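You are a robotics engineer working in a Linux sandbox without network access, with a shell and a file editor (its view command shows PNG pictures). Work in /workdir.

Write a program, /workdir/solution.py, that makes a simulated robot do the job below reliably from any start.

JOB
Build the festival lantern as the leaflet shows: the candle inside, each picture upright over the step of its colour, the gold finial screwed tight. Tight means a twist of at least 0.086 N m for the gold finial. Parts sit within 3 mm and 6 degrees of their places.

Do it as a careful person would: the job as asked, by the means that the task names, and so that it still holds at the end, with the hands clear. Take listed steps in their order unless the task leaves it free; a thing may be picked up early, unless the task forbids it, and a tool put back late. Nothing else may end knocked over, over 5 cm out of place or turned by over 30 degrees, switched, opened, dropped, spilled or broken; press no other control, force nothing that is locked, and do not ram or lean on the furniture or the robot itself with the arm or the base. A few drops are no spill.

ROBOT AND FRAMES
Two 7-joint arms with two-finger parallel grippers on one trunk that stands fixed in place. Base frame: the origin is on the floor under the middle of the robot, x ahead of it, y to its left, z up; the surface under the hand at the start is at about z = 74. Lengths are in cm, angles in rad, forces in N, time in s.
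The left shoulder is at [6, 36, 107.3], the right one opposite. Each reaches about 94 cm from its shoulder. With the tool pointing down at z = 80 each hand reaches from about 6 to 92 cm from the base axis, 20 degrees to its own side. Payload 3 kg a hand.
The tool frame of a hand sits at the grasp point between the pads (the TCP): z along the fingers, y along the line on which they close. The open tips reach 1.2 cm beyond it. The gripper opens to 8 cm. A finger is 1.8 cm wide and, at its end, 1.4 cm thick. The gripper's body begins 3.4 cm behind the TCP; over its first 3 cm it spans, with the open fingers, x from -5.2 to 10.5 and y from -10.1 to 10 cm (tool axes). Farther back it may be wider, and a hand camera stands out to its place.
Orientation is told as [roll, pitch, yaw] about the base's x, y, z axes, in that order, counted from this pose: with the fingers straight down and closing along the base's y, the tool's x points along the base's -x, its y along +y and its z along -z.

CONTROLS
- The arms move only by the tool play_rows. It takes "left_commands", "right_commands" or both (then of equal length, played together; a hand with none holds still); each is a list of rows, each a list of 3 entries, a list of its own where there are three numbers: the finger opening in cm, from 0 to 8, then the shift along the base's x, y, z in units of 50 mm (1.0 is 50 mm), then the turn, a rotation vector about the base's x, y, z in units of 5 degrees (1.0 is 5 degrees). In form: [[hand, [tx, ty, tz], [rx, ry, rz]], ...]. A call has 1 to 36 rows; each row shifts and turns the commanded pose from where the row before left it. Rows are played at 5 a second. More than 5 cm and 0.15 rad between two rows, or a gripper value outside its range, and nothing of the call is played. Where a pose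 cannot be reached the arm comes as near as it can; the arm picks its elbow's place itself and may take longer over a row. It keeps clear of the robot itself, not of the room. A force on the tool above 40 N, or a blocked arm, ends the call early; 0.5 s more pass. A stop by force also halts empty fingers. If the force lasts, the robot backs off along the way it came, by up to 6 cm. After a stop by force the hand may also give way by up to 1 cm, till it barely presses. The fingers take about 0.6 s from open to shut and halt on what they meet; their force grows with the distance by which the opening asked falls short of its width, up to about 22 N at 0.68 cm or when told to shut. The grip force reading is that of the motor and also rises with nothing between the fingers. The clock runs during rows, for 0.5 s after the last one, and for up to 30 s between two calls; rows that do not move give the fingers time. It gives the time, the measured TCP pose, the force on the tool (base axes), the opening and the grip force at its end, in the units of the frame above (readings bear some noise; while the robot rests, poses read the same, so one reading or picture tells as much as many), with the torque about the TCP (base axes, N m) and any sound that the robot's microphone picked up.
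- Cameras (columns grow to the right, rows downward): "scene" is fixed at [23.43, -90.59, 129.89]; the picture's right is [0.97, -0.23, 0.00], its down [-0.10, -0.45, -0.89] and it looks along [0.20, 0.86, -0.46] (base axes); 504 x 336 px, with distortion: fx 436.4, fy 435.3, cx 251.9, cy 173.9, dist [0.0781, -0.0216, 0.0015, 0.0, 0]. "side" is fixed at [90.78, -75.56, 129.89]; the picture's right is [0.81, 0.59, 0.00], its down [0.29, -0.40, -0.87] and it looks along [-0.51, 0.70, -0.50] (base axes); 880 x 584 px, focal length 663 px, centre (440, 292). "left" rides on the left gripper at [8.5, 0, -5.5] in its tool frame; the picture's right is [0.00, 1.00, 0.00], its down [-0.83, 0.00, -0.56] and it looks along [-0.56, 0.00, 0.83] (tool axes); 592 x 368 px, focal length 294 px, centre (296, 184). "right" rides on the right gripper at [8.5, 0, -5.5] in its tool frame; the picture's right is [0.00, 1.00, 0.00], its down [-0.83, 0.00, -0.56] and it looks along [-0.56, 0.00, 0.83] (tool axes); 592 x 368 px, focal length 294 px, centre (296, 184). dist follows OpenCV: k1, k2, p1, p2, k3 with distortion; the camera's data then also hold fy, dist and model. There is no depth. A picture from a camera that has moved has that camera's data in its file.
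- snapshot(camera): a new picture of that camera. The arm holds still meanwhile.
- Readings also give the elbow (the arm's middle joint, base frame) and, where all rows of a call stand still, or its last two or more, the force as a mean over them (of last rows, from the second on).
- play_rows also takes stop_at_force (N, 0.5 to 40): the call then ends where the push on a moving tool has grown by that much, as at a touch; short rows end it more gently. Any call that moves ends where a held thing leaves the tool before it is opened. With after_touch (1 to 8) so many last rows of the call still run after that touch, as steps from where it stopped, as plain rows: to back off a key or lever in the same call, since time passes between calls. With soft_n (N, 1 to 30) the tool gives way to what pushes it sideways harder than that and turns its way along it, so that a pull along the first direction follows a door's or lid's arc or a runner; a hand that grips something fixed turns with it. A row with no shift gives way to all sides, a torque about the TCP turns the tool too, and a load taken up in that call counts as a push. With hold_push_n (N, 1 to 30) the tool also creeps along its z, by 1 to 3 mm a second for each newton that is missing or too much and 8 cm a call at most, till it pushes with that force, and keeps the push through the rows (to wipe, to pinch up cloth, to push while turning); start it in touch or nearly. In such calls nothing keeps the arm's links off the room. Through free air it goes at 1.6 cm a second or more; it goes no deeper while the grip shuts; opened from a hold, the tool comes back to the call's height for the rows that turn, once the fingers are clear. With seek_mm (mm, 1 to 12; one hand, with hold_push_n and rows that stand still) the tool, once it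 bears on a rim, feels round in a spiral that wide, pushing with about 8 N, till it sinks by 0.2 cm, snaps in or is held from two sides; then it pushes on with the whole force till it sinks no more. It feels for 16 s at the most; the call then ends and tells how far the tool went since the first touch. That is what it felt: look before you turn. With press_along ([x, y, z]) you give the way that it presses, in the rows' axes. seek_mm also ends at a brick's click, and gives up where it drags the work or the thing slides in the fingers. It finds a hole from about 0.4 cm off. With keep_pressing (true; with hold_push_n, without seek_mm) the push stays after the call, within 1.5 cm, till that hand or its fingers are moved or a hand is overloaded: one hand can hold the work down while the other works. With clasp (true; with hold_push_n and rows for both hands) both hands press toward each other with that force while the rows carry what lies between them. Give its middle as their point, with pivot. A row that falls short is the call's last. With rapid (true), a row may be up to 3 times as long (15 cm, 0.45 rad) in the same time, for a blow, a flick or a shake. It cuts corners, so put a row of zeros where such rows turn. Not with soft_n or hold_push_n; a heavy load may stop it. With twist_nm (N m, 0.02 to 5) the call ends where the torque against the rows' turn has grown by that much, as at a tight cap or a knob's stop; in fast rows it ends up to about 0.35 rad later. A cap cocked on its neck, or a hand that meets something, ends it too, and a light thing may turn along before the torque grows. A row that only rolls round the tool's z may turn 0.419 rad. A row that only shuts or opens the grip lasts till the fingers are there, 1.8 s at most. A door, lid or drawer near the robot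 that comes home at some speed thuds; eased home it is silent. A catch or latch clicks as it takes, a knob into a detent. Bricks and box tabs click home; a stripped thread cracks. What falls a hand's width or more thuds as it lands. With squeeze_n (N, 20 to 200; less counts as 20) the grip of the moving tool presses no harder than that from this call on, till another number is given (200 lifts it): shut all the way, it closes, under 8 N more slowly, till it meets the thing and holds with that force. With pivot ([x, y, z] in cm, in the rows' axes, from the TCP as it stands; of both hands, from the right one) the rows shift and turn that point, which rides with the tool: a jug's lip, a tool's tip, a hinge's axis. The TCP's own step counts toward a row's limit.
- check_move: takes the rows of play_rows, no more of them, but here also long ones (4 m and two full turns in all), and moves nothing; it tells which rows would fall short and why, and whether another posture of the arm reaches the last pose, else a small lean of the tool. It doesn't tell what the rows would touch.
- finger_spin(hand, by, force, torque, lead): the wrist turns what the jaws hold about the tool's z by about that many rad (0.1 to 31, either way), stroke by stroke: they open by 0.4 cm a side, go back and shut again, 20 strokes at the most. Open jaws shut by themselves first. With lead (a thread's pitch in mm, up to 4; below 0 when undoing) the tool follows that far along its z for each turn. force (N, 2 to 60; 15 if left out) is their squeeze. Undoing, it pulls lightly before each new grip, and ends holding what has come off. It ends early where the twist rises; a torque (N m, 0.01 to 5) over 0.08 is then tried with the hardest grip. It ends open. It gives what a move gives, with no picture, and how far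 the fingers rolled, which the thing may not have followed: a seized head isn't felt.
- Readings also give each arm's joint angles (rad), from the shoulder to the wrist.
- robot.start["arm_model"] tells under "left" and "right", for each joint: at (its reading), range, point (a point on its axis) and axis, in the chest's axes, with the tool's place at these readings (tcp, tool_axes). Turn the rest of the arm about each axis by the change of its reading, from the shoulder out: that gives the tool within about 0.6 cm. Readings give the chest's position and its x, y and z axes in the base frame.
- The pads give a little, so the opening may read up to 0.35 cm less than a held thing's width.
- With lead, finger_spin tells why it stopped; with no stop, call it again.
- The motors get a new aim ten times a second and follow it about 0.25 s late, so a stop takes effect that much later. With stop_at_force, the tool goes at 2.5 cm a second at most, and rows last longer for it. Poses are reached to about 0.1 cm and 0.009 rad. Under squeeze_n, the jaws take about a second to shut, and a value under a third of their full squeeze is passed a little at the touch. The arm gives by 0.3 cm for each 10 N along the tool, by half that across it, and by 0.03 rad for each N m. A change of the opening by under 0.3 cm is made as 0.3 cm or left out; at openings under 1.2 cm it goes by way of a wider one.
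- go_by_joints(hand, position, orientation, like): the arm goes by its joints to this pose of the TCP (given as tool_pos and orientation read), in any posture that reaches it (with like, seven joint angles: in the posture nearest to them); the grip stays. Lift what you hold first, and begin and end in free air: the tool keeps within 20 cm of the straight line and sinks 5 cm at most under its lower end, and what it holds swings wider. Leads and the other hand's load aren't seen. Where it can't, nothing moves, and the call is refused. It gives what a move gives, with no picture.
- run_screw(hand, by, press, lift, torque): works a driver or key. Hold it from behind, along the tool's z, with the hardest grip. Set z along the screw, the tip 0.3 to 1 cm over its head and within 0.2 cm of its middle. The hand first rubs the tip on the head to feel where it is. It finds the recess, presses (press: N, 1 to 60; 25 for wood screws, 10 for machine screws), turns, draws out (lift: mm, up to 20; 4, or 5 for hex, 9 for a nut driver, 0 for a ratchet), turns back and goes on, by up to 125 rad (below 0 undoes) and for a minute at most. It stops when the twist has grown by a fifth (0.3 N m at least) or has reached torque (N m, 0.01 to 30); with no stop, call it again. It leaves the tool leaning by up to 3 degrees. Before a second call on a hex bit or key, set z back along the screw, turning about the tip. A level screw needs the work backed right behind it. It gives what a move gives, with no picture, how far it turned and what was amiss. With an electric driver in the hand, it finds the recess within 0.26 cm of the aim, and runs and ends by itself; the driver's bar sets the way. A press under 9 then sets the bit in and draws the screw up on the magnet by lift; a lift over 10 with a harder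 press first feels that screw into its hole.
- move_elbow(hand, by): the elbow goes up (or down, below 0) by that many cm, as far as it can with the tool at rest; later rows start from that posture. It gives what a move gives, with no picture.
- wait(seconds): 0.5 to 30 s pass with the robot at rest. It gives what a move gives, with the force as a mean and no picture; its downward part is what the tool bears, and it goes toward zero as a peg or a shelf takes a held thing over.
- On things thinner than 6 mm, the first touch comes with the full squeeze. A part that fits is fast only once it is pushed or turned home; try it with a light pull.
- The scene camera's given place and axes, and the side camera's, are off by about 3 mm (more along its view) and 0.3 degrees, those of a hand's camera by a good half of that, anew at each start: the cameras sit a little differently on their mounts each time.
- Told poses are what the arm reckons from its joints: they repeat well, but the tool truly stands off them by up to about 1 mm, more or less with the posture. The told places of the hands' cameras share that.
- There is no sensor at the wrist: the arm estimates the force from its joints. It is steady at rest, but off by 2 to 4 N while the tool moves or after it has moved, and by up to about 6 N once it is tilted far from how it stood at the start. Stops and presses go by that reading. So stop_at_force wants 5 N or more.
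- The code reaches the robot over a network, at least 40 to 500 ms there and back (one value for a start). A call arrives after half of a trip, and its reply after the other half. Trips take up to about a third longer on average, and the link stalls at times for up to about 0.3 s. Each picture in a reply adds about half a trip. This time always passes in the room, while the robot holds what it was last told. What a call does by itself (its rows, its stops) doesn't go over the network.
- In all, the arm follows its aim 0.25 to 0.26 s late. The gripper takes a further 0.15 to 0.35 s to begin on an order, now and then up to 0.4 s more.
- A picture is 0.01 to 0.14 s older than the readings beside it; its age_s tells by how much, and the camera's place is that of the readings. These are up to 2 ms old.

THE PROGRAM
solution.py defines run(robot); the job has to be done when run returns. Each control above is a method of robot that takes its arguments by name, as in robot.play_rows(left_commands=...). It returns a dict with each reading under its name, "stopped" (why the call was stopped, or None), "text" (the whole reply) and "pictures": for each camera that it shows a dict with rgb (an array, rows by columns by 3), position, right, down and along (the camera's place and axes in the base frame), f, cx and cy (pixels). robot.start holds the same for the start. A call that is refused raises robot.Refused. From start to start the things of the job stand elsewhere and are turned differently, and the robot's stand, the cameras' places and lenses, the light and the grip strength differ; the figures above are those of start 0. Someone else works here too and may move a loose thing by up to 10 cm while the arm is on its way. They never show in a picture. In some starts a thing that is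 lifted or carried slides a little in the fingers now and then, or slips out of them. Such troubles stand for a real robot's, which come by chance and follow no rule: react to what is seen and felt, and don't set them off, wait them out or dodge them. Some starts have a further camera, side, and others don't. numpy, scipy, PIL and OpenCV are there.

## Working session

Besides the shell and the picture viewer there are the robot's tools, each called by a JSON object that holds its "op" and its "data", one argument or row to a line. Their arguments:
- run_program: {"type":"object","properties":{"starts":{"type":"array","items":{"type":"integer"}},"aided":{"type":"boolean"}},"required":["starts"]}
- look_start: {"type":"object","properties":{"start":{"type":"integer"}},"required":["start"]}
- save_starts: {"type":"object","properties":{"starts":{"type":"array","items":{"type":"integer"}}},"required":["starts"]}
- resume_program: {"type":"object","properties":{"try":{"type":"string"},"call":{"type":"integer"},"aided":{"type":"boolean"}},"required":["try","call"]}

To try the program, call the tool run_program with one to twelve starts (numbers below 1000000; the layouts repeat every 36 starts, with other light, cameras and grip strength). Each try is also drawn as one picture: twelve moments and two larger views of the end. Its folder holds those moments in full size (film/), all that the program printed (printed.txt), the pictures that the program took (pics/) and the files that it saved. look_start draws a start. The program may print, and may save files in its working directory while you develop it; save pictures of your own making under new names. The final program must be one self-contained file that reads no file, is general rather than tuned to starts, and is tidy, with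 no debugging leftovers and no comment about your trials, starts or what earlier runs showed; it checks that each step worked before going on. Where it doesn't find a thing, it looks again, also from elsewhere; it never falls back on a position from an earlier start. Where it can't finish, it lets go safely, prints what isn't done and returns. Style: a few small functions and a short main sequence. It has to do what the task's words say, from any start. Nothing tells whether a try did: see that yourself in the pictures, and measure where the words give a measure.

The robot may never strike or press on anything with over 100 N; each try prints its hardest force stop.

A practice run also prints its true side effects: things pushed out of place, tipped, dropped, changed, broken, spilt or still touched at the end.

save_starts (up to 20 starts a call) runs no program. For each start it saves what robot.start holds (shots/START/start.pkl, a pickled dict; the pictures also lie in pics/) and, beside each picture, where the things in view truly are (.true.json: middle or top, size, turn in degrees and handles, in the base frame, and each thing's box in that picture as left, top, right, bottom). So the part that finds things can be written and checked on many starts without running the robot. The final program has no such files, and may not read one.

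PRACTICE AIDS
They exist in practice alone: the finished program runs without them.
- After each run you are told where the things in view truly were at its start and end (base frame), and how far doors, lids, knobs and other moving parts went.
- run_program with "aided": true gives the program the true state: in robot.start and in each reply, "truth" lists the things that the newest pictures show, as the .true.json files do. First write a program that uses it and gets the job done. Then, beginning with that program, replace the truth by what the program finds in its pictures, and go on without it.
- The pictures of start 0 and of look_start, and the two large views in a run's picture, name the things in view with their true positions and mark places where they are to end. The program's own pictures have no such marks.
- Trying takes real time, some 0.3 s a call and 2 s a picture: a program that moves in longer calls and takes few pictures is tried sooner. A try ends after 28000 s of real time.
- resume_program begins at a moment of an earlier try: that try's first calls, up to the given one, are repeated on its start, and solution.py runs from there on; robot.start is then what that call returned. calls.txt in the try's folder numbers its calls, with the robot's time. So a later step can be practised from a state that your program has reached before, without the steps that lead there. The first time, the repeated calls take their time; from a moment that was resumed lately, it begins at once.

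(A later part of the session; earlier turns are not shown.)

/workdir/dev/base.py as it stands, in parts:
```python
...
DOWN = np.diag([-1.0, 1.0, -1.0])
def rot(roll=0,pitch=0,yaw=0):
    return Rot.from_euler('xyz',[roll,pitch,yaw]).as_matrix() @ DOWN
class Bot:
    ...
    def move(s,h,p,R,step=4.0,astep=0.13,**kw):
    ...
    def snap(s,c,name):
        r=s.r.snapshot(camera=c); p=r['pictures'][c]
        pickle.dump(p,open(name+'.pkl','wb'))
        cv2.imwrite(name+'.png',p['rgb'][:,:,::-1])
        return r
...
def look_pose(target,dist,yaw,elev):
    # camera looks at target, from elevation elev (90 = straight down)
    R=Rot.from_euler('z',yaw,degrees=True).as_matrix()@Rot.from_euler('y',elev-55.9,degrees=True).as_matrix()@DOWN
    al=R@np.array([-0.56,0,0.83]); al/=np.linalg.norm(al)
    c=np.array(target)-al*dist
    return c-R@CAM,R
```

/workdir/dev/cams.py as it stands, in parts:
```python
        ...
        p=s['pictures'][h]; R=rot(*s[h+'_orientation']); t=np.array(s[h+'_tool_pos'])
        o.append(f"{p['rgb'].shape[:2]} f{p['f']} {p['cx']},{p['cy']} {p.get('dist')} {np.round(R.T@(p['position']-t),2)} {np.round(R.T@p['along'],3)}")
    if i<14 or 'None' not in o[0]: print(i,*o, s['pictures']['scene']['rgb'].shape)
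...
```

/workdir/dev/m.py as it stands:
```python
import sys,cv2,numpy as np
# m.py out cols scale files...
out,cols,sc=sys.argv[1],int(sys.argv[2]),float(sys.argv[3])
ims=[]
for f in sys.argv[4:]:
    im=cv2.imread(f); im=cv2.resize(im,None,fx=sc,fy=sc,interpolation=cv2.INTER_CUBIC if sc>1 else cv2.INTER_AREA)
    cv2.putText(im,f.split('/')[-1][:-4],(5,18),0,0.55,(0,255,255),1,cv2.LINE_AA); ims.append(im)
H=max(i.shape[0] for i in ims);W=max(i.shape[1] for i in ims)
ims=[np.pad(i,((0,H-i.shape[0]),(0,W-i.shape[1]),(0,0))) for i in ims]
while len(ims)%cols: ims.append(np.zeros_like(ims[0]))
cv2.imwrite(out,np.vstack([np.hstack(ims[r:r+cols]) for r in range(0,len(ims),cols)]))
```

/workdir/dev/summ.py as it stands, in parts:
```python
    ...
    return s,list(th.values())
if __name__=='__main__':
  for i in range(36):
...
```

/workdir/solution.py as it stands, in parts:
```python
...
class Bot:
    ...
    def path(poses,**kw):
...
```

View /workdir/dev/a.png

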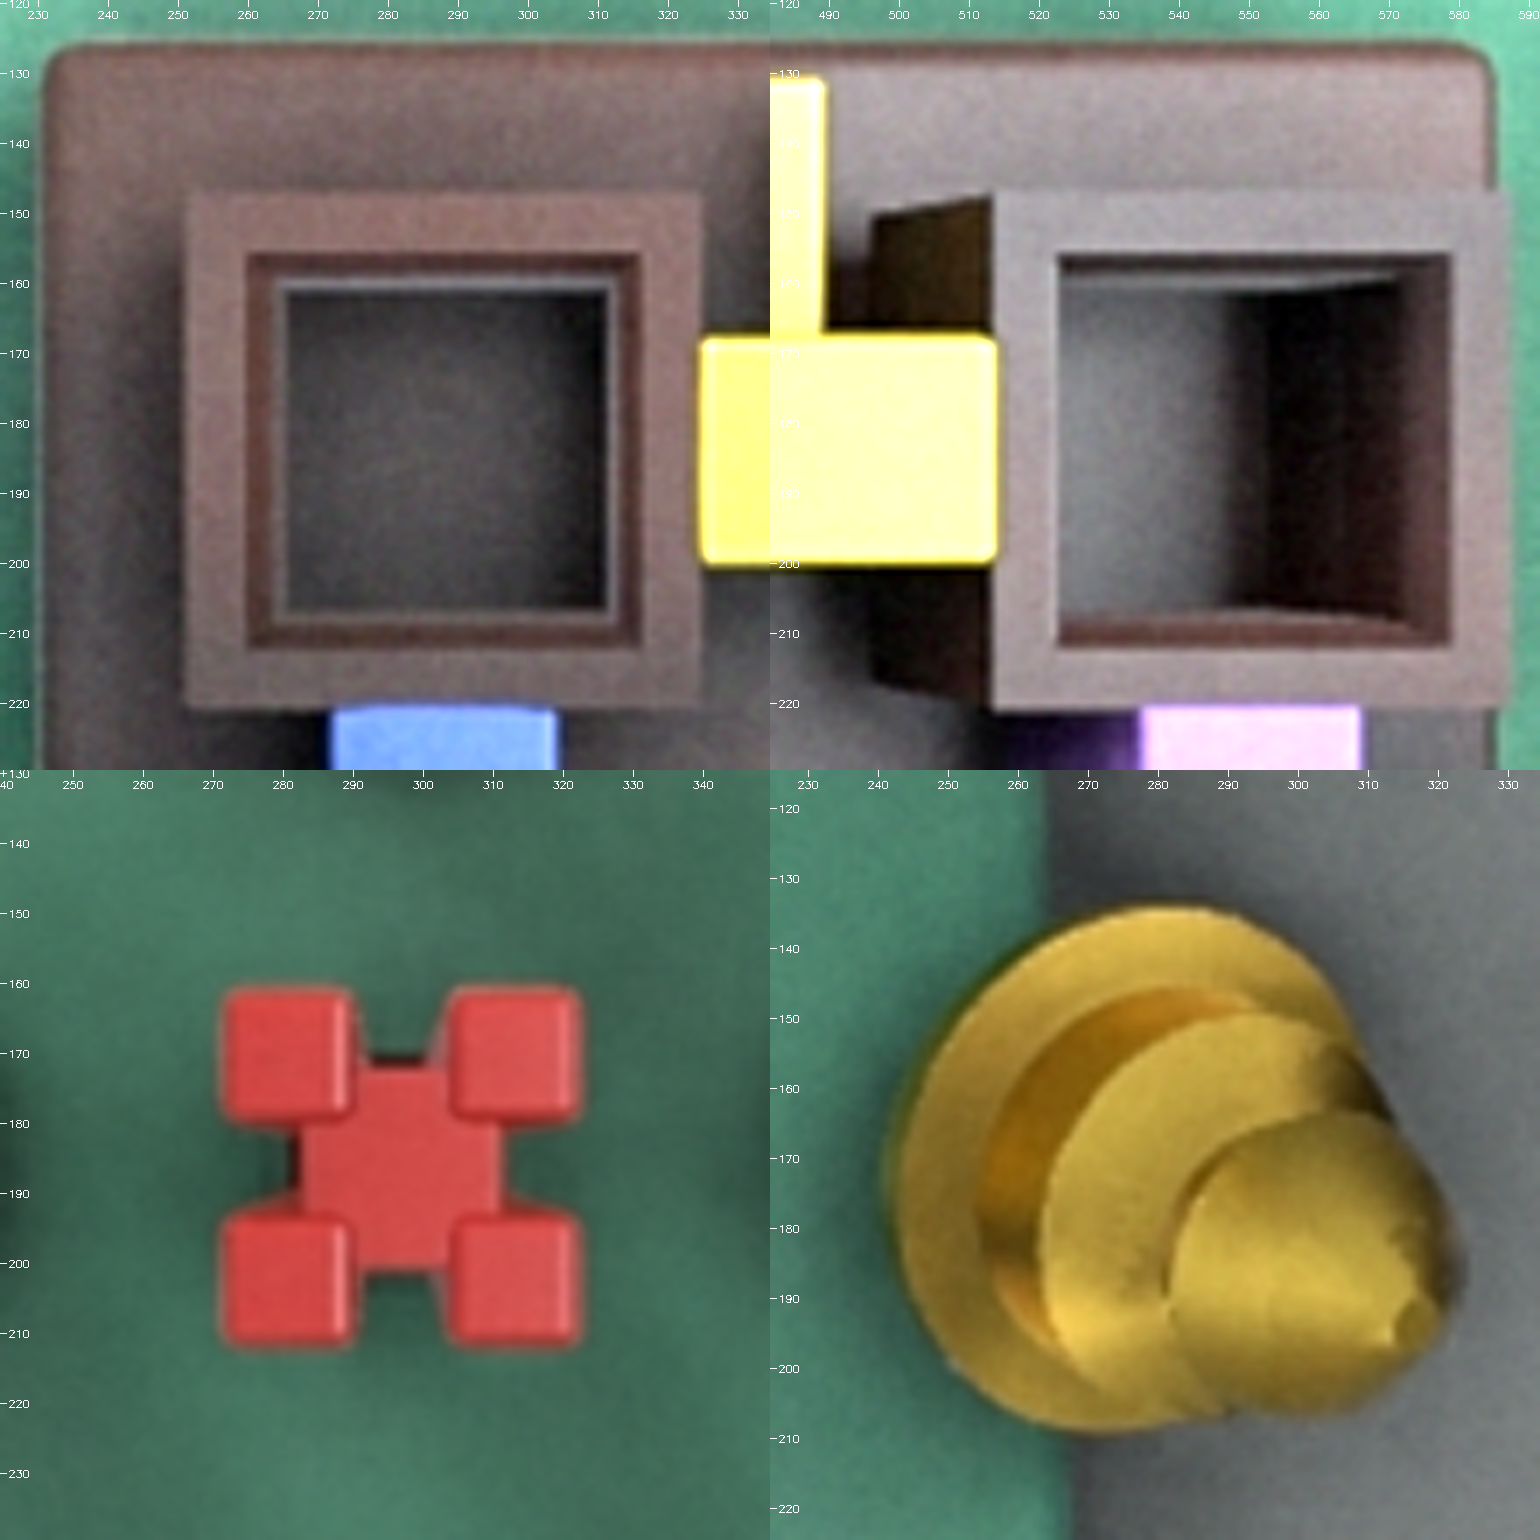

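```bash
cd /workdir; cat > dev/vis.py <<'E'
import cv2
import numpy as np
from scipy.spatial import ConvexHull
from scipy.spatial.transform import Rotation as Rot

def pose(shift=(0, 0, 0), turn=(0, 0, 0)):
    T = np.eye(4)
    T[:3, :3] = Rot.from_rotvec(np.array(turn, float)).as_matrix()
    T[:3, 3] = shift
    return T
inv = np.linalg.inv
def put(T, points):
    return np.asarray(points) @ T[:3, :3].T + T[:3, 3]
def twist(T):
    return np.r_[T[:3, 3], Rot.from_matrix(T[:3, :3]).as_rotvec()]
def box(colour, xs, ys, zs):
    return [(colour, np.array([(x, y, z) for x in xs for y in ys for z in zs], float))]
def fourfold(solids):
    return [(c, put(pose(turn=(0, 0, k * np.pi / 2)), v)) for k in range(4) for c, v in solids]
def moved(T, solids):
    return [(c, put(T, v)) for c, v in solids]
def tube(colour, inner, outer, zs):
    return fourfold(box(colour, (inner / 2, outer / 2), (-outer / 2, outer / 2), zs))
def lathe(colour, *profile, sides=24):
    a = np.arange(sides) * 2 * np.pi / sides
    return [(colour, np.array([(r * np.cos(t), r * np.sin(t), z) for r, z in profile for t in a]))]
def ring(colour, radii, zs, sides=24):
    a = np.arange(sides + 1) * 2 * np.pi / sides
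    return [(colour, np.array([(r * np.cos(t), r * np.sin(t), z) for r in radii for z in zs for t in a[k:k + 2]])) for k in range(sides)]

class Shape:
    def __init__(self, solids, step=0.3):
        self.solids = solids
        hulls = [ConvexHull(v) for _, v in solids]
        self.planes = [np.unique(h.equations.round(6), axis=0) for h in hulls]
        rows = []
        for k, hull in enumerate(hulls):
            for i, j in [(i, j) for i, near in enumerate(hull.neighbors) for j in near if i < j]:
                a, b = hull.equations[[i, j], :3]
                if a @ b < 0.9999:
                    p, q = hull.points[np.intersect1d(hull.simplices[i], hull.simplices[j])]
                    n = max(1, round(np.linalg.norm(q - p) / step))
                    rows += [(p + (q - p) * (m + 0.5) / n, (q - p) / np.linalg.norm(q - p), a, b, [k] * 3) for m in range(n)]
        p, t, a, b, owner = np.array(rows).transpose(1, 0, 2)
        owner = owner[:, 0].astype(int)
        keep = np.ones(len(p), bool)
        for k, planes in enumerate(self.planes):
            kin = np.array([c == solids[k][0] for c, _ in solids])[owner] & (owner != k)
            for probe in (a + b, a - b, b - a):
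                keep &= ~(kin & (((p + 0.01 * probe) @ planes[:, :3].T + planes[:, 3]).max(1) < 0))
        self.p, self.t, self.a, self.b, self.owner = p[keep], t[keep], a[keep], b[keep], owner[keep]

    def hides(self, eye, points):
        rays = eye - points
        length = np.linalg.norm(rays, axis=1)
        hidden = np.zeros(len(points), bool)
        for planes in self.planes:
            gap = points @ planes[:, :3].T + planes[:, 3] + 0.005
            rate = rays @ planes[:, :3].T
            reach = -gap / np.where(abs(rate) < 1e-9, 1e-9, rate)
            enter = np.where(rate <= -1e-9, reach, 0).max(1)
            leave = np.where(rate > -1e-9, reach, 1).min(1)
            hidden |= (leave - np.maximum(enter, 0)) * length > 0.01
        return hidden

    def seen(self, eye):
        rays = eye - self.p
        fa, fb = (rays * self.a).sum(1) > 0, (rays * self.b).sum(1) > 0
        crease = (self.a * self.b).sum(1) < 0.85
        index = np.flatnonzero((fa != fb) | (fa & crease))
        return index[~self.hides(eye, self.p[index])]

class View:
    def __init__(self, picture):
        self.rgb = np.asarray(picture['rgb'])
        self.T = np.eye(4)
        self.T[:3, :3] = Rot.from_matrix(np.column_stack([picture[k] for k in ('right', 'down', 'along')])).as_matrix()
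        self.T[:3, 3] = picture['position']
        self.f = picture['f']; self.c = np.array([picture['cx'], picture['cy']]) - 0.5
        self.img = self.rgb.astype(np.float32)
        self.fix = np.eye(4)
    @property
    def cam(self): return self.T @ self.fix
    def project(self, points):
        q = put(inv(self.cam), points)
        return q[..., :2] / np.maximum(q[..., 2:], 0.5) * self.f + self.c
    def sample(self, image, uv):
        uv = uv.astype(np.float32)
        return cv2.remap(image, uv[..., 0], uv[..., 1], cv2.INTER_LINEAR, borderMode=cv2.BORDER_REPLICATE)

def find_edges(view, shape, T, reach, covers=()):
    eye = view.cam[:3, 3]
    index = shape.seen(put(inv(T), eye))
    X = put(T, shape.p[index])
    uv = view.project(X)
    keep = ((uv > 3) & (uv < np.array(view.rgb.shape[1::-1]) - 4)).all(1)
    for other, U in covers:
        keep &= ~other.hides(put(inv(U), eye), put(inv(U), X))
    index, X, uv = index[keep], X[keep], uv[keep]
    along = view.project(X + 0.01 * shape.t[index] @ T[:3, :3].T) - uv
    along /= np.linalg.norm(along, axis=1, keepdims=True) + 1e-12
    normal = along[:, ::-1] * (1, -1)
    s = np.arange(-reach - 1.5, reach + 1.6, 0.5)
    line = uv[:, None] + s[:, None] * normal[:, None]
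    profile = sum(view.sample(view.img, line + k * along[:, None]) for k in (-1.2, 0, 1.2)) / 3
    slope = np.linalg.norm(profile[:, 3:] - profile[:, :-3], axis=2)
    mid = slope[:, 1:-1]
    peak = (mid >= slope[:, :-2]) & (mid > slope[:, 2:]) & (mid > 8) & (mid > 0.25 * mid.max(1, keepdims=True))
    bend = np.minimum(slope[:, :-2] - 2 * mid + slope[:, 2:], -1e-6)
    at = (s[3:] + s[:-3])[1:-1] / 2 + 0.25 * (slope[:, :-2] - slope[:, 2:]) / bend
    at = np.where(peak, at, 1e3) + (uv * normal).sum(1, keepdims=True)
    return index, normal, at, mid

def draw(view, items, scale=3, covers=()):
    im = cv2.resize(view.rgb[:, :, ::-1], None, fx=scale, fy=scale, interpolation=cv2.INTER_CUBIC)
    for shape, T in items:
        index, n, at, mid = find_edges(view, shape, T, 2, covers)
        uv = view.project(put(T, shape.p[index]))
        r = abs(at - (uv * n).sum(1, keepdims=True)).min(1)
        for (u, v), e in zip((uv + .5) * scale, r):
            cv2.circle(im, (int(u), int(v)), 1, (0, 255, 0) if e < .7 else (255, 0, 255), -1)
    return im
E
cat > dev/dims.py <<'E'
import sys,pickle; sys.path.insert(0,'dev')
from vis import *
from scipy.optimize import least_squares
np.set_printoptions(precision=3,suppress=True,linewidth=160)
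def load(*n): return [View(pickle.load(open(f'runs/{x}.pkl','rb'))) for x in n]
def fitdims(build,D,free,T0,views,posefree,fixfree,fix0=None,iters=(4,3,2,1.5,1.5),pervw=0):
    D=dict(D); fix=np.eye(4) if fix0 is None else fix0; T=T0
    for reach in iters:
        sh=Shape(build(D)); 
        # derivative of edge points wrt dims through vertex motion
        V=[v for _,v in sh.solids]
        dP=[]
        for k in free:
            D2=dict(D); D2[k]+=1e-3; V2=[v for _,v in build(D2)]
            d=np.zeros_like(sh.p)
            for i,(p,t,o) in enumerate(zip(sh.p,sh.t,sh.owner)):
                v=V[o]; rel=v-p; s=rel@t; on=np.linalg.norm(rel-s[:,None]*t,axis=1)<1e-4
                ia=np.flatnonzero(on&(s<0)); ib=np.flatnonzero(on&(s>0))
                ia=ia[np.argmax(s[ia])]; ib=ib[np.argmin(s[ib])]; w=-s[ia]/(s[ib]-s[ia])
                dv=(V2[o]-v)/1e-3; d[i]=dv[ia]*(1-w)+dv[ib]*w
            dP.append(d)
        dP=np.array(dP).reshape(len(free),len(sh.p),3)
        for v in views: v.fix=fix
        M=[]
        for v in views:
            idx,n,at,mid=find_edges(v,sh,T,reach)
            r=at-(v.project(put(T,sh.p[idx]))*n).sum(1,keepdims=True)
            j=abs(r).argmin(1); ok=abs(r[np.arange(len(j)),j])<reach
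            M.append((idx[ok],n[ok],at[np.arange(len(j)),j][ok]))
        nf=len(free)
        def res(x):
            P=sh.p+np.einsum('k,kij->ij',x[:nf],dP); a=x[nf:nf+6]*posefree; b=x[nf+6:nf+12]*fixfree
            T2=T@pose(a[:3],a[3:]); out=[]
            for v,(idx,n,at) in zip(views,M):
                v.fix=fix@pose(b[:3],b[3:]); out.append((v.project(put(T2,P[idx]))*n).sum(1)-at)
            return np.concatenate(out+[x*0.5])
        r=least_squares(res,np.zeros(nf+12),loss='cauchy',f_scale=max(.3,reach/4)); x=r.x
        for k,d in zip(free,x): D[k]+=d
        a=x[nf:nf+6]*posefree; b=x[nf+6:nf+12]*fixfree; T=T@pose(a[:3],a[3:]); fix=fix@pose(b[:3],b[3:])
    for v in views: v.fix=fix
    print({k:round(D[k],3) for k in free}); print('pose',twist(T),'fix',twist(fix),'med',np.median(abs(r.fun)))
    return D,T,fix
def plinth(D):
    s=box('brown',(-D['w'],D['w']),(-D['w'],D['w']),(0,D['base']))
    s+=fourfold(moved(pose((D['c'],D['c'],0)),tube('brown',D['si'],D['so'],(D['base'],D['top']))))
    for k,c in enumerate(['yellow','blue','orange','purple']):
        s+=moved(pose(turn=(0,0,k*np.pi/2)),box(c,(-3.7,3.7),(-D['sill1'],-D['sill0']),(D['base'],D['sillz']))+box(c,(-D['stw'],D['stw']),(-D['step1'],-D['sill1']),(D['base'],D['stepz'])))
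    return s+ring('gold',(D['ri'],D['ro']),(D['base'],D['rz']))
PD=dict(w=7.5,base=1.2,c=5,si=2.13,so=2.8,top=2.4,sill0=4.4,sill1=5.6,sillz=2.2,stw=3,step1=7.2,stepz=1.7,ri=2.05,ro=2.3,rz=1.7)
if __name__=='__main__':
    vs=load(*[f'004_start0/pl{i}' for i in range(6)],'003_start0/plinth0','003_start0/plinth1')
    T0=pose((48.5,-6.2,75.2),(0,0,-np.pi/2))
    D,T,fix=fitdims(plinth,PD,[],T0,vs,np.array([1,1,0,0,0,1]),np.ones(6),iters=(5,4,3))
    D,T,fix=fitdims(plinth,D,[k for k in PD if k not in('w','top')],T,vs,np.array([1,1,1,0,0,1]),np.ones(6),fix,iters=(4,4,3,3,2,1.5,1.5))
    pickle.dump(fix,open('dev/fixR0.pkl','wb'))
    sh=Shape(plinth(D))
    cv2.imwrite('dev/a.png',np.vstack([np.hstack([draw(vs[i],[(sh,T)],2)[:,150:1100] for i in r]) for r in [(0,1),(2,5)]]))
    for v in vs:
        fitdims(plinth,D,[],T,[v],np.ones(6),np.zeros(6),fix,iters=(2,1.5))
E
time python3 dev/dims.py
```

```text
{}
pose [48.438 -6.222 75.2   -0.    -0.    -1.576] fix [ 0.086 -0.094 -0.058 -0.002 -0.002  0.005] med 0.6357553909615241
{'base': np.float64(1.249), 'c': np.float64(5.042), 'si': np.float64(2.152), 'so': np.float64(2.833), 'sill0': np.float64(4.449), 'sill1': np.float64(5.646), 'sillz': np.float64(2.374), 'stw': np.float64(3.027), 'step1': np.float64(7.16), 'stepz': np.float64(1.885), 'ri': np.float64(2.081), 'ro': np.float64(2.327), 'rz': np.float64(1.897)}
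pose [48.444 -6.225 75.308  0.     0.    -1.568] fix [ 0.081 -0.08  -0.339 -0.003 -0.002 -0.002] med 0.2653349178386577
{}
pose [48.439 -6.22  75.312  0.001  0.    -1.569] fix [ 0.081 -0.08  -0.339 -0.003 -0.002 -0.002] med 0.18897250743708582
{}
pose [48.45  -6.184 75.361 -0.02  -0.007 -1.568] fix [ 0.081 -0.08  -0.339 -0.003 -0.002 -0.002] med 0.2800566072957906
{}
pose [48.451 -6.235 75.314 -0.    -0.003 -1.569] fix [ 0.081 -0.08  -0.339 -0.003 -0.002 -0.002] med 0.1755783134575779
{}
pose [48.431 -6.221 75.294  0.002  0.006 -1.569] fix [ 0.081 -0.08  -0.339 -0.003 -0.002 -0.002] med 0.18305579401853578
{}
pose [48.438 -6.21  75.309 -0.004  0.001 -1.569] fix [ 0.081 -0.08  -0.339 -0.003 -0.002 -0.002] med 0.17237386976628954
{}
pose [48.502 -6.249 75.321  0.002 -0.004 -1.571] fix [ 0.081 -0.08  -0.339 -0.003 -0.002 -0.002] med 0.2367168599539582
{}
pose [48.466 -6.208 75.292  0.005  0.    -1.568] fix [ 0.081 -0.08  -0.339 -0.003 -0.002 -0.002] med 0.16122972120038526
{}
pose [48.459 -6.241 75.26   0.001 -0.002 -1.569] fix [ 0.081 -0.08  -0.339 -0.003 -0.002 -0.002] med 0.16640928072490624
real	0m8.213s
user	0m10.045s
sys	0m0.188s
```

View /workdir/dev/a.png

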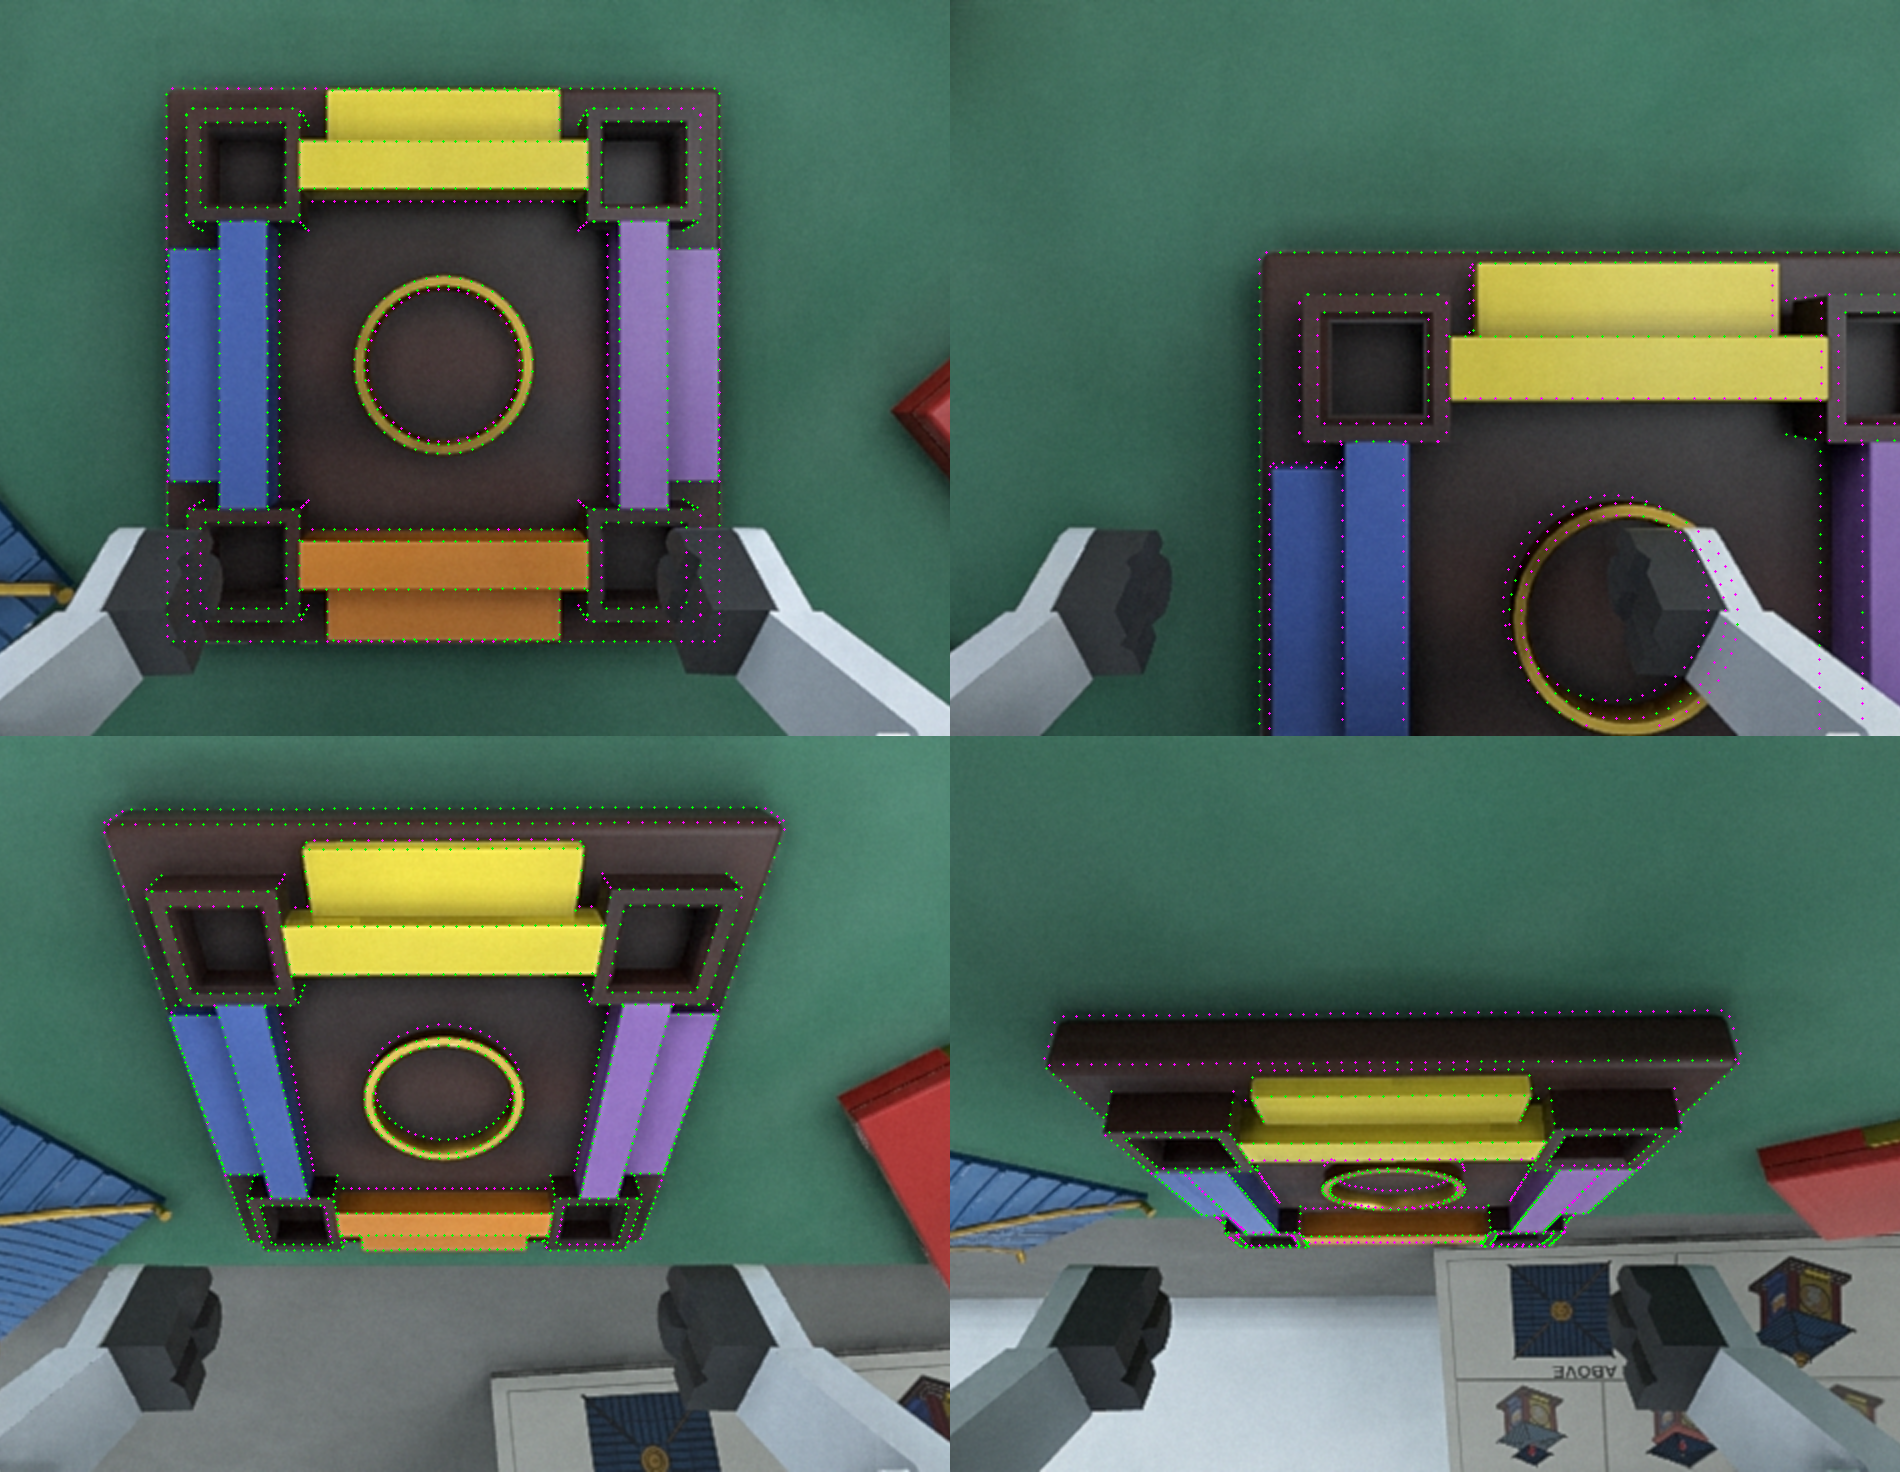

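```bash
cd /workdir; cat dev/base.py > solution.py; cat >> solution.py <<'E'
def run(robot):
    b=Bot(robot)
    T={t['name']:t for t in robot.start['truth']}
    def grip(h,g,**kw):
        b.grip[h]=g; b.last=robot.play_rows(**{h+'_commands':[[g,[0,0,0],[0,0,0]]]*2},**kw); print('grip',b.last[h+'_finger_gap'],b.last[h+'_grip_force'],b.last[h+'_wrist_force'])
    def show(h,name,z,op,drop,dist):
        o='left' if h=='right' else 'right'; sg=1 if h=='right' else -1
        b.move(o,[42,sg*36,108],DOWN)
        t=T[name]; yaw=np.radians((t['yaw']+45)%90-45) if 'roof' in name or 'frame' in name else 0
        c=np.array([*t['centre'][:2],z]); R=rot(0,0,yaw); n=name.split()[0]
        b.move(h,[c[0],c[1],104],R); grip(h,op); b.move(h,c+[0,0,6],R); b.snap(h,n+'_pre'); b.move(h,c,R,step=1.5,stop_at_force=8)
        grip(h,0); b.move(h,[c[0],c[1],104],R); print('weight',robot.wait(seconds=1)[h+'_wrist_force']); b.snap(h,n+'_hand')
        S=np.array([46,-sg*6,104.]); b.move(h,S,rot(0,0,sg*np.pi/2))
        p,Rl=look_pose(S-[0,0,drop],dist+4,-sg*90,0); b.move(o,p,Rl); b.snap(o,n+'_side'); print(n,'side',b.pose(h))
        b.move(h,S,DOWN); b.snap(o,n+'_side2'); print(n,'side2',b.pose(h))
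        Rt=Rot.from_euler('x',sg*65,degrees=True).as_matrix()@rot(0,0,sg*np.pi/2)
        b.move(h,S+[0,-sg*2,-drop/2],Rt); b.snap(o,n+'_under'); print(n,'under',b.pose(h))
        b.move(o,[42,sg*36,108],DOWN)
        b.move(h,[c[0],c[1],104],R); b.move(h,c+[0,0,2],R); b.move(h,c,R,step=.5,stop_at_force=8); grip(h,op); b.move(h,[c[0],c[1],104],R); grip(h,8)
    show('right','gold finial',77.0,5,0,14)
    show('right','battery candle',78.0,6,1,14)
    show('right','large roof',78.5,6,2,20)
    show('left','top frame',81.5,5,4,20)
    show('left','small roof',78.3,6,2,16)
E
```

```text
(no output)
```

{"op": "run_program", "data": {
  "starts": [3],
  "aided": true
}}

```text
start 3: the program ran to its end; ended at 222 s after 120 calls; force stops 2, the hardest at 97 N; side effects: none; picture: runs/008_start3/film.png
truly, at the start (base frame, cm): lantern plinth middle [47.8, -6.0, 76.4], turned -90.0 degrees; battery candle middle [26.3, -5.5, 77.8], turned -118.0 degrees; lantern post middle [32.8, 26.5, 81.4], turned -90.0 degrees; lantern post middle [32.8, 20.5, 81.4], turned -90.0 degrees; lantern post middle [32.8, 14.5, 81.4], turned -90.0 degrees; lantern post middle [32.8, 8.5, 81.4], turned -90.0 degrees; yellow picture panel middle [31.9, -22.0, 80.4], turned 0.0 degrees; blue picture panel middle [31.9, -27.6, 80.4], turned 0.0 degrees; orange picture panel middle [31.9, -33.2, 80.4], turned 0.0 degrees; purple picture panel middle [31.9, -38.8, 80.4], turned 0.0 degrees; top frame middle [50.3, 11.8, 79.3], turned -90.0 degrees; large roof middle [48.3, -26.9, 76.7], turned 29.0 degrees; small roof middle [48.8, 25.9, 76.6], turned 81.0 degrees; gold finial middle [28.7, 3.6, 76.8], turned -117.0 degrees; lantern leaflet middle [80.1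, 17.1, 87.3], turned -86.0 degrees; green craft board middle [41.8, -6.0, 75.3], turned -90.0 degrees
truly, at the end (base frame, cm): lantern plinth middle [47.8, -6.0, 76.4], turned -90.0 degrees; battery candle middle [26.3, -5.5, 77.9], turned -118.0 degrees; lantern post middle [32.8, 26.5, 81.4], turned -90.0 degrees; lantern post middle [32.8, 20.5, 81.4], turned -90.0 degrees; lantern post middle [32.8, 14.5, 81.4], turned -90.0 degrees; lantern post middle [32.8, 8.5, 81.4], turned -90.0 degrees; yellow picture panel middle [31.9, -22.0, 80.4], turned 0.0 degrees; blue picture panel middle [31.9, -27.6, 80.4], turned 0.0 degrees; orange picture panel middle [31.9, -33.2, 80.4], turned 0.0 degrees; purple picture panel middle [31.9, -38.8, 80.4], turned 0.0 degrees; top frame middle [50.3, 11.9, 79.3], turned -89.0 degrees; large roof middle [48.3, -27.0, 76.7], turned 29.0 degrees; small roof middle [48.9, 25.9, 76.6], turned 81.0 degrees; gold finial middle [28.7, 3.6, 76.8], turned -118.0 degrees; lantern leaflet middle [80.1, 17.1, 87.3], turned -86.0 degrees; yellow t-shirt middle [61.6, -56.2, 75.2], its own corners (two of the hem, then the upper outer ends) [[49.1, -49.1, 74.2], [50.4, -48.8, 75.2], [59.2, -57.2, 75.6], [59.7, -58.8, 74.5]], the middle of its top edge [51.8, -63.3, 74.9], 25% lying open
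ve err [-0.1  -0.03  0.03] [0.    0.002 0.   ] [] 170.8
stopped stopped in row 6 (left hand): the force on the tool passed its limit at 97 N (the readings are from after the stop); the commanded pose is now the measured one
left move err [ 0.06 -0.05  1.06] [ 0.002  0.003 -0.   ] [] 173.0
stopped stopped in row 2 (left hand): the force on the tool changed by as much as was asked; the commanded pose now lies on the row's line, as far along as the tool got
left move err [ 0.05 -0.05  3.07] [ 0.002  0.003 -0.   ] [] 174.1
grip 5.0 0.1 [1.5, -2.4, -0.1]
left move err [-0.03 -0.03  0.09] [ 0.002  0.003 -0.   ] [] 177.2
grip 7.99 0.1 [1.2, -1.7, 0.3]
right move err [-0.01  0.08 -0.03] [-0.002  0.002  0.003] [] 179.3
left move err [ 0.03  0.06 -0.03] [-0.001 -0.002 -0.006] [] 180.7
grip 5.98 0.1 [-0.1, -2.9, 0.9]
left move err [ 0.02 -0.05  0.02] [-0.004  0.001  0.005] [] 183.6
left move err [-0.02 -0.01  0.  ] [ 0.004 -0.003 -0.004] [] 186.7
grip 3.54 22.0 [1.7, -2.4, 1.1]
left move err [-0.01  0.08 -0.07] [0.001 0.006 0.005] [] 190.7
weight [1.9, -0.1, -1.1]
left move err [ 0.02 -0.16  0.17] [-0.003  0.    -0.   ] [] 195.1
right move err [ 0.01 -0.04  0.02] [0.    0.001 0.002] [] 199.2
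small side (array([ 46.08,   5.92, 104.03]), array([[-0.00179632,  0.9999964 , -0.00199461],
       [ 0.99999389,  0.00179032, -0.00300358],
       [-0.003     , -0.00199999, -0.9999935 ]]))
left move err [-0.07  0.06  0.15] [ 0.002 -0.005 -0.003] [] 202.5
small side2 (array([ 45.93,   6.06, 104.15]), array([[-0.999983  ,  0.00298999,  0.00500595],
       [ 0.00299996,  0.99999353,  0.00198499],
       [-0.00499998,  0.00199997, -0.9999855 ]]))
left move err [-0.11 -0.06 -0.04] [0.001 0.    0.009] [] 206.1
small under (array([ 45.89,   7.94, 102.96]), array([[-3.72910764e-03,  9.99961313e-01,  7.96662574e-03],
       [ 4.23928254e-01,  8.79621336e-03, -9.05653058e-01],
       [-9.05688097e-01,  5.55111512e-17, -4.23944655e-01]]))
right move err [-0.02  0.13  0.05] [-0.    -0.003 -0.004] [] 210.3
left move err [-0.06  0.08  0.01] [ 0.005  0.002 -0.004] [] 213.9
left move err [ 0.02 -0.08  0.07] [-0.002 -0.002  0.005] [] 215.6
stopped stopped in row 5 (left hand): the force on the tool changed by as much as was asked; the commanded pose now lies on the row's line, as far along as the tool got
left move err [0.06 0.   0.67] [-0.002  0.002 -0.002] [] 217.2
grip 5.98 0.1 [0.6, -1.4, 1.2]
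left move err [-0.11  0.01  0.1 ] [-0.003  0.    -0.002] [] 220.5
grip 7.99 0.1 [1.3, -0.7, -1.8]
```

```bash
cd /workdir; d=$(ls -d runs/* | tail -1); grep -E "grip|weight|stopped" $d/printed.txt; awk '/move err/{gsub(/[\[\]]/," "); if ($4*$4+$5*$5+$6*$6>0.06) print}' $d/printed.txt; cd $d;  python3 ../../dev/m.py ../../dev/a.png 3 1.08 {gold,battery,large,top,small}_{hand,side,under}.png
```

```text
grip 5.0 0.1 [1.2, 0.4, 0.7]
grip 2.45 21.7 [-1.1, 0.0, -0.5]
weight [-1.1, 0.7, -1.3]
stopped stopped in row 12 (left hand): the force on the tool passed its limit at 50 N (the readings are from after the stop) (hand on the other arm); the commanded pose is now the measured one
grip 4.96 0.0 [-0.2, 0.9, 0.8]
grip 7.96 0.0 [-0.4, 0.4, -0.2]
grip 5.95 0.0 [-1.0, 2.0, 1.1]
grip 3.77 21.5 [0.1, 0.2, 0.5]
weight [-0.7, 1.3, 1.1]
grip 5.98 0.1 [1.1, 0.9, 1.2]
grip 7.99 0.1 [-1.2, 0.3, 0.6]
grip 5.98 0.0 [0.3, 0.6, -1.0]
grip 3.57 22.1 [0.1, 1.5, 0.3]
stopped stopped in row 7 (right hand): the held thing left the tool; the commanded pose is now the measured one
weight [-0.6, 1.0, -0.5]
stopped stopped in row 5 (right hand): the force on the tool changed by as much as was asked; the commanded pose now lies on the row's line, as far along as the tool got
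grip 5.95 0.2 [0.0, 0.9, -1.5]
grip 7.96 0.1 [-0.8, 0.8, -0.8]
grip 4.96 0.1 [1.7, -1.4, 1.3]
grip 2.18 21.9 [-0.5, -2.8, 0.3]
stopped stopped in row 4 (left hand): the held thing left the tool; the commanded pose is now the measured one
weight [1.9, -0.9, -0.3]
stopped stopped in row 6 (left hand): the force on the tool passed its limit at 97 N (the readings are from after the stop); the commanded pose is now the measured one
stopped stopped in row 2 (left hand): the force on the tool changed by as much as was asked; the commanded pose now lies on the row's line, as far along as the tool got
grip 5.0 0.1 [1.5, -2.4, -0.1]
grip 7.99 0.1 [1.2, -1.7, 0.3]
grip 5.98 0.1 [-0.1, -2.9, 0.9]
grip 3.54 22.0 [1.7, -2.4, 1.1]
weight [1.9, -0.1, -1.1]
stopped stopped in row 5 (left hand): the force on the tool changed by as much as was asked; the commanded pose now lies on the row's line, as far along as the tool got
grip 5.98 0.1 [0.6, -1.4, 1.2]
grip 7.99 0.1 [1.3, -0.7, -1.8]
right move err  -0.97 -0.07 -0.12    0.024 -0.038  0.469     26.3
right move err  -0.07 -0.03  0.95    0.003 -0.001 -0.        127.7
left move err    0.03   0.08 -10.     0. 0. 0.     146.9
left move err   0.06 -0.05  1.06    0.002  0.003 -0.        173.0
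left move err   0.05 -0.05  3.07    0.002  0.003 -0.        174.1
left move err  0.06 0.   0.67   -0.002  0.002 -0.002     217.2
```

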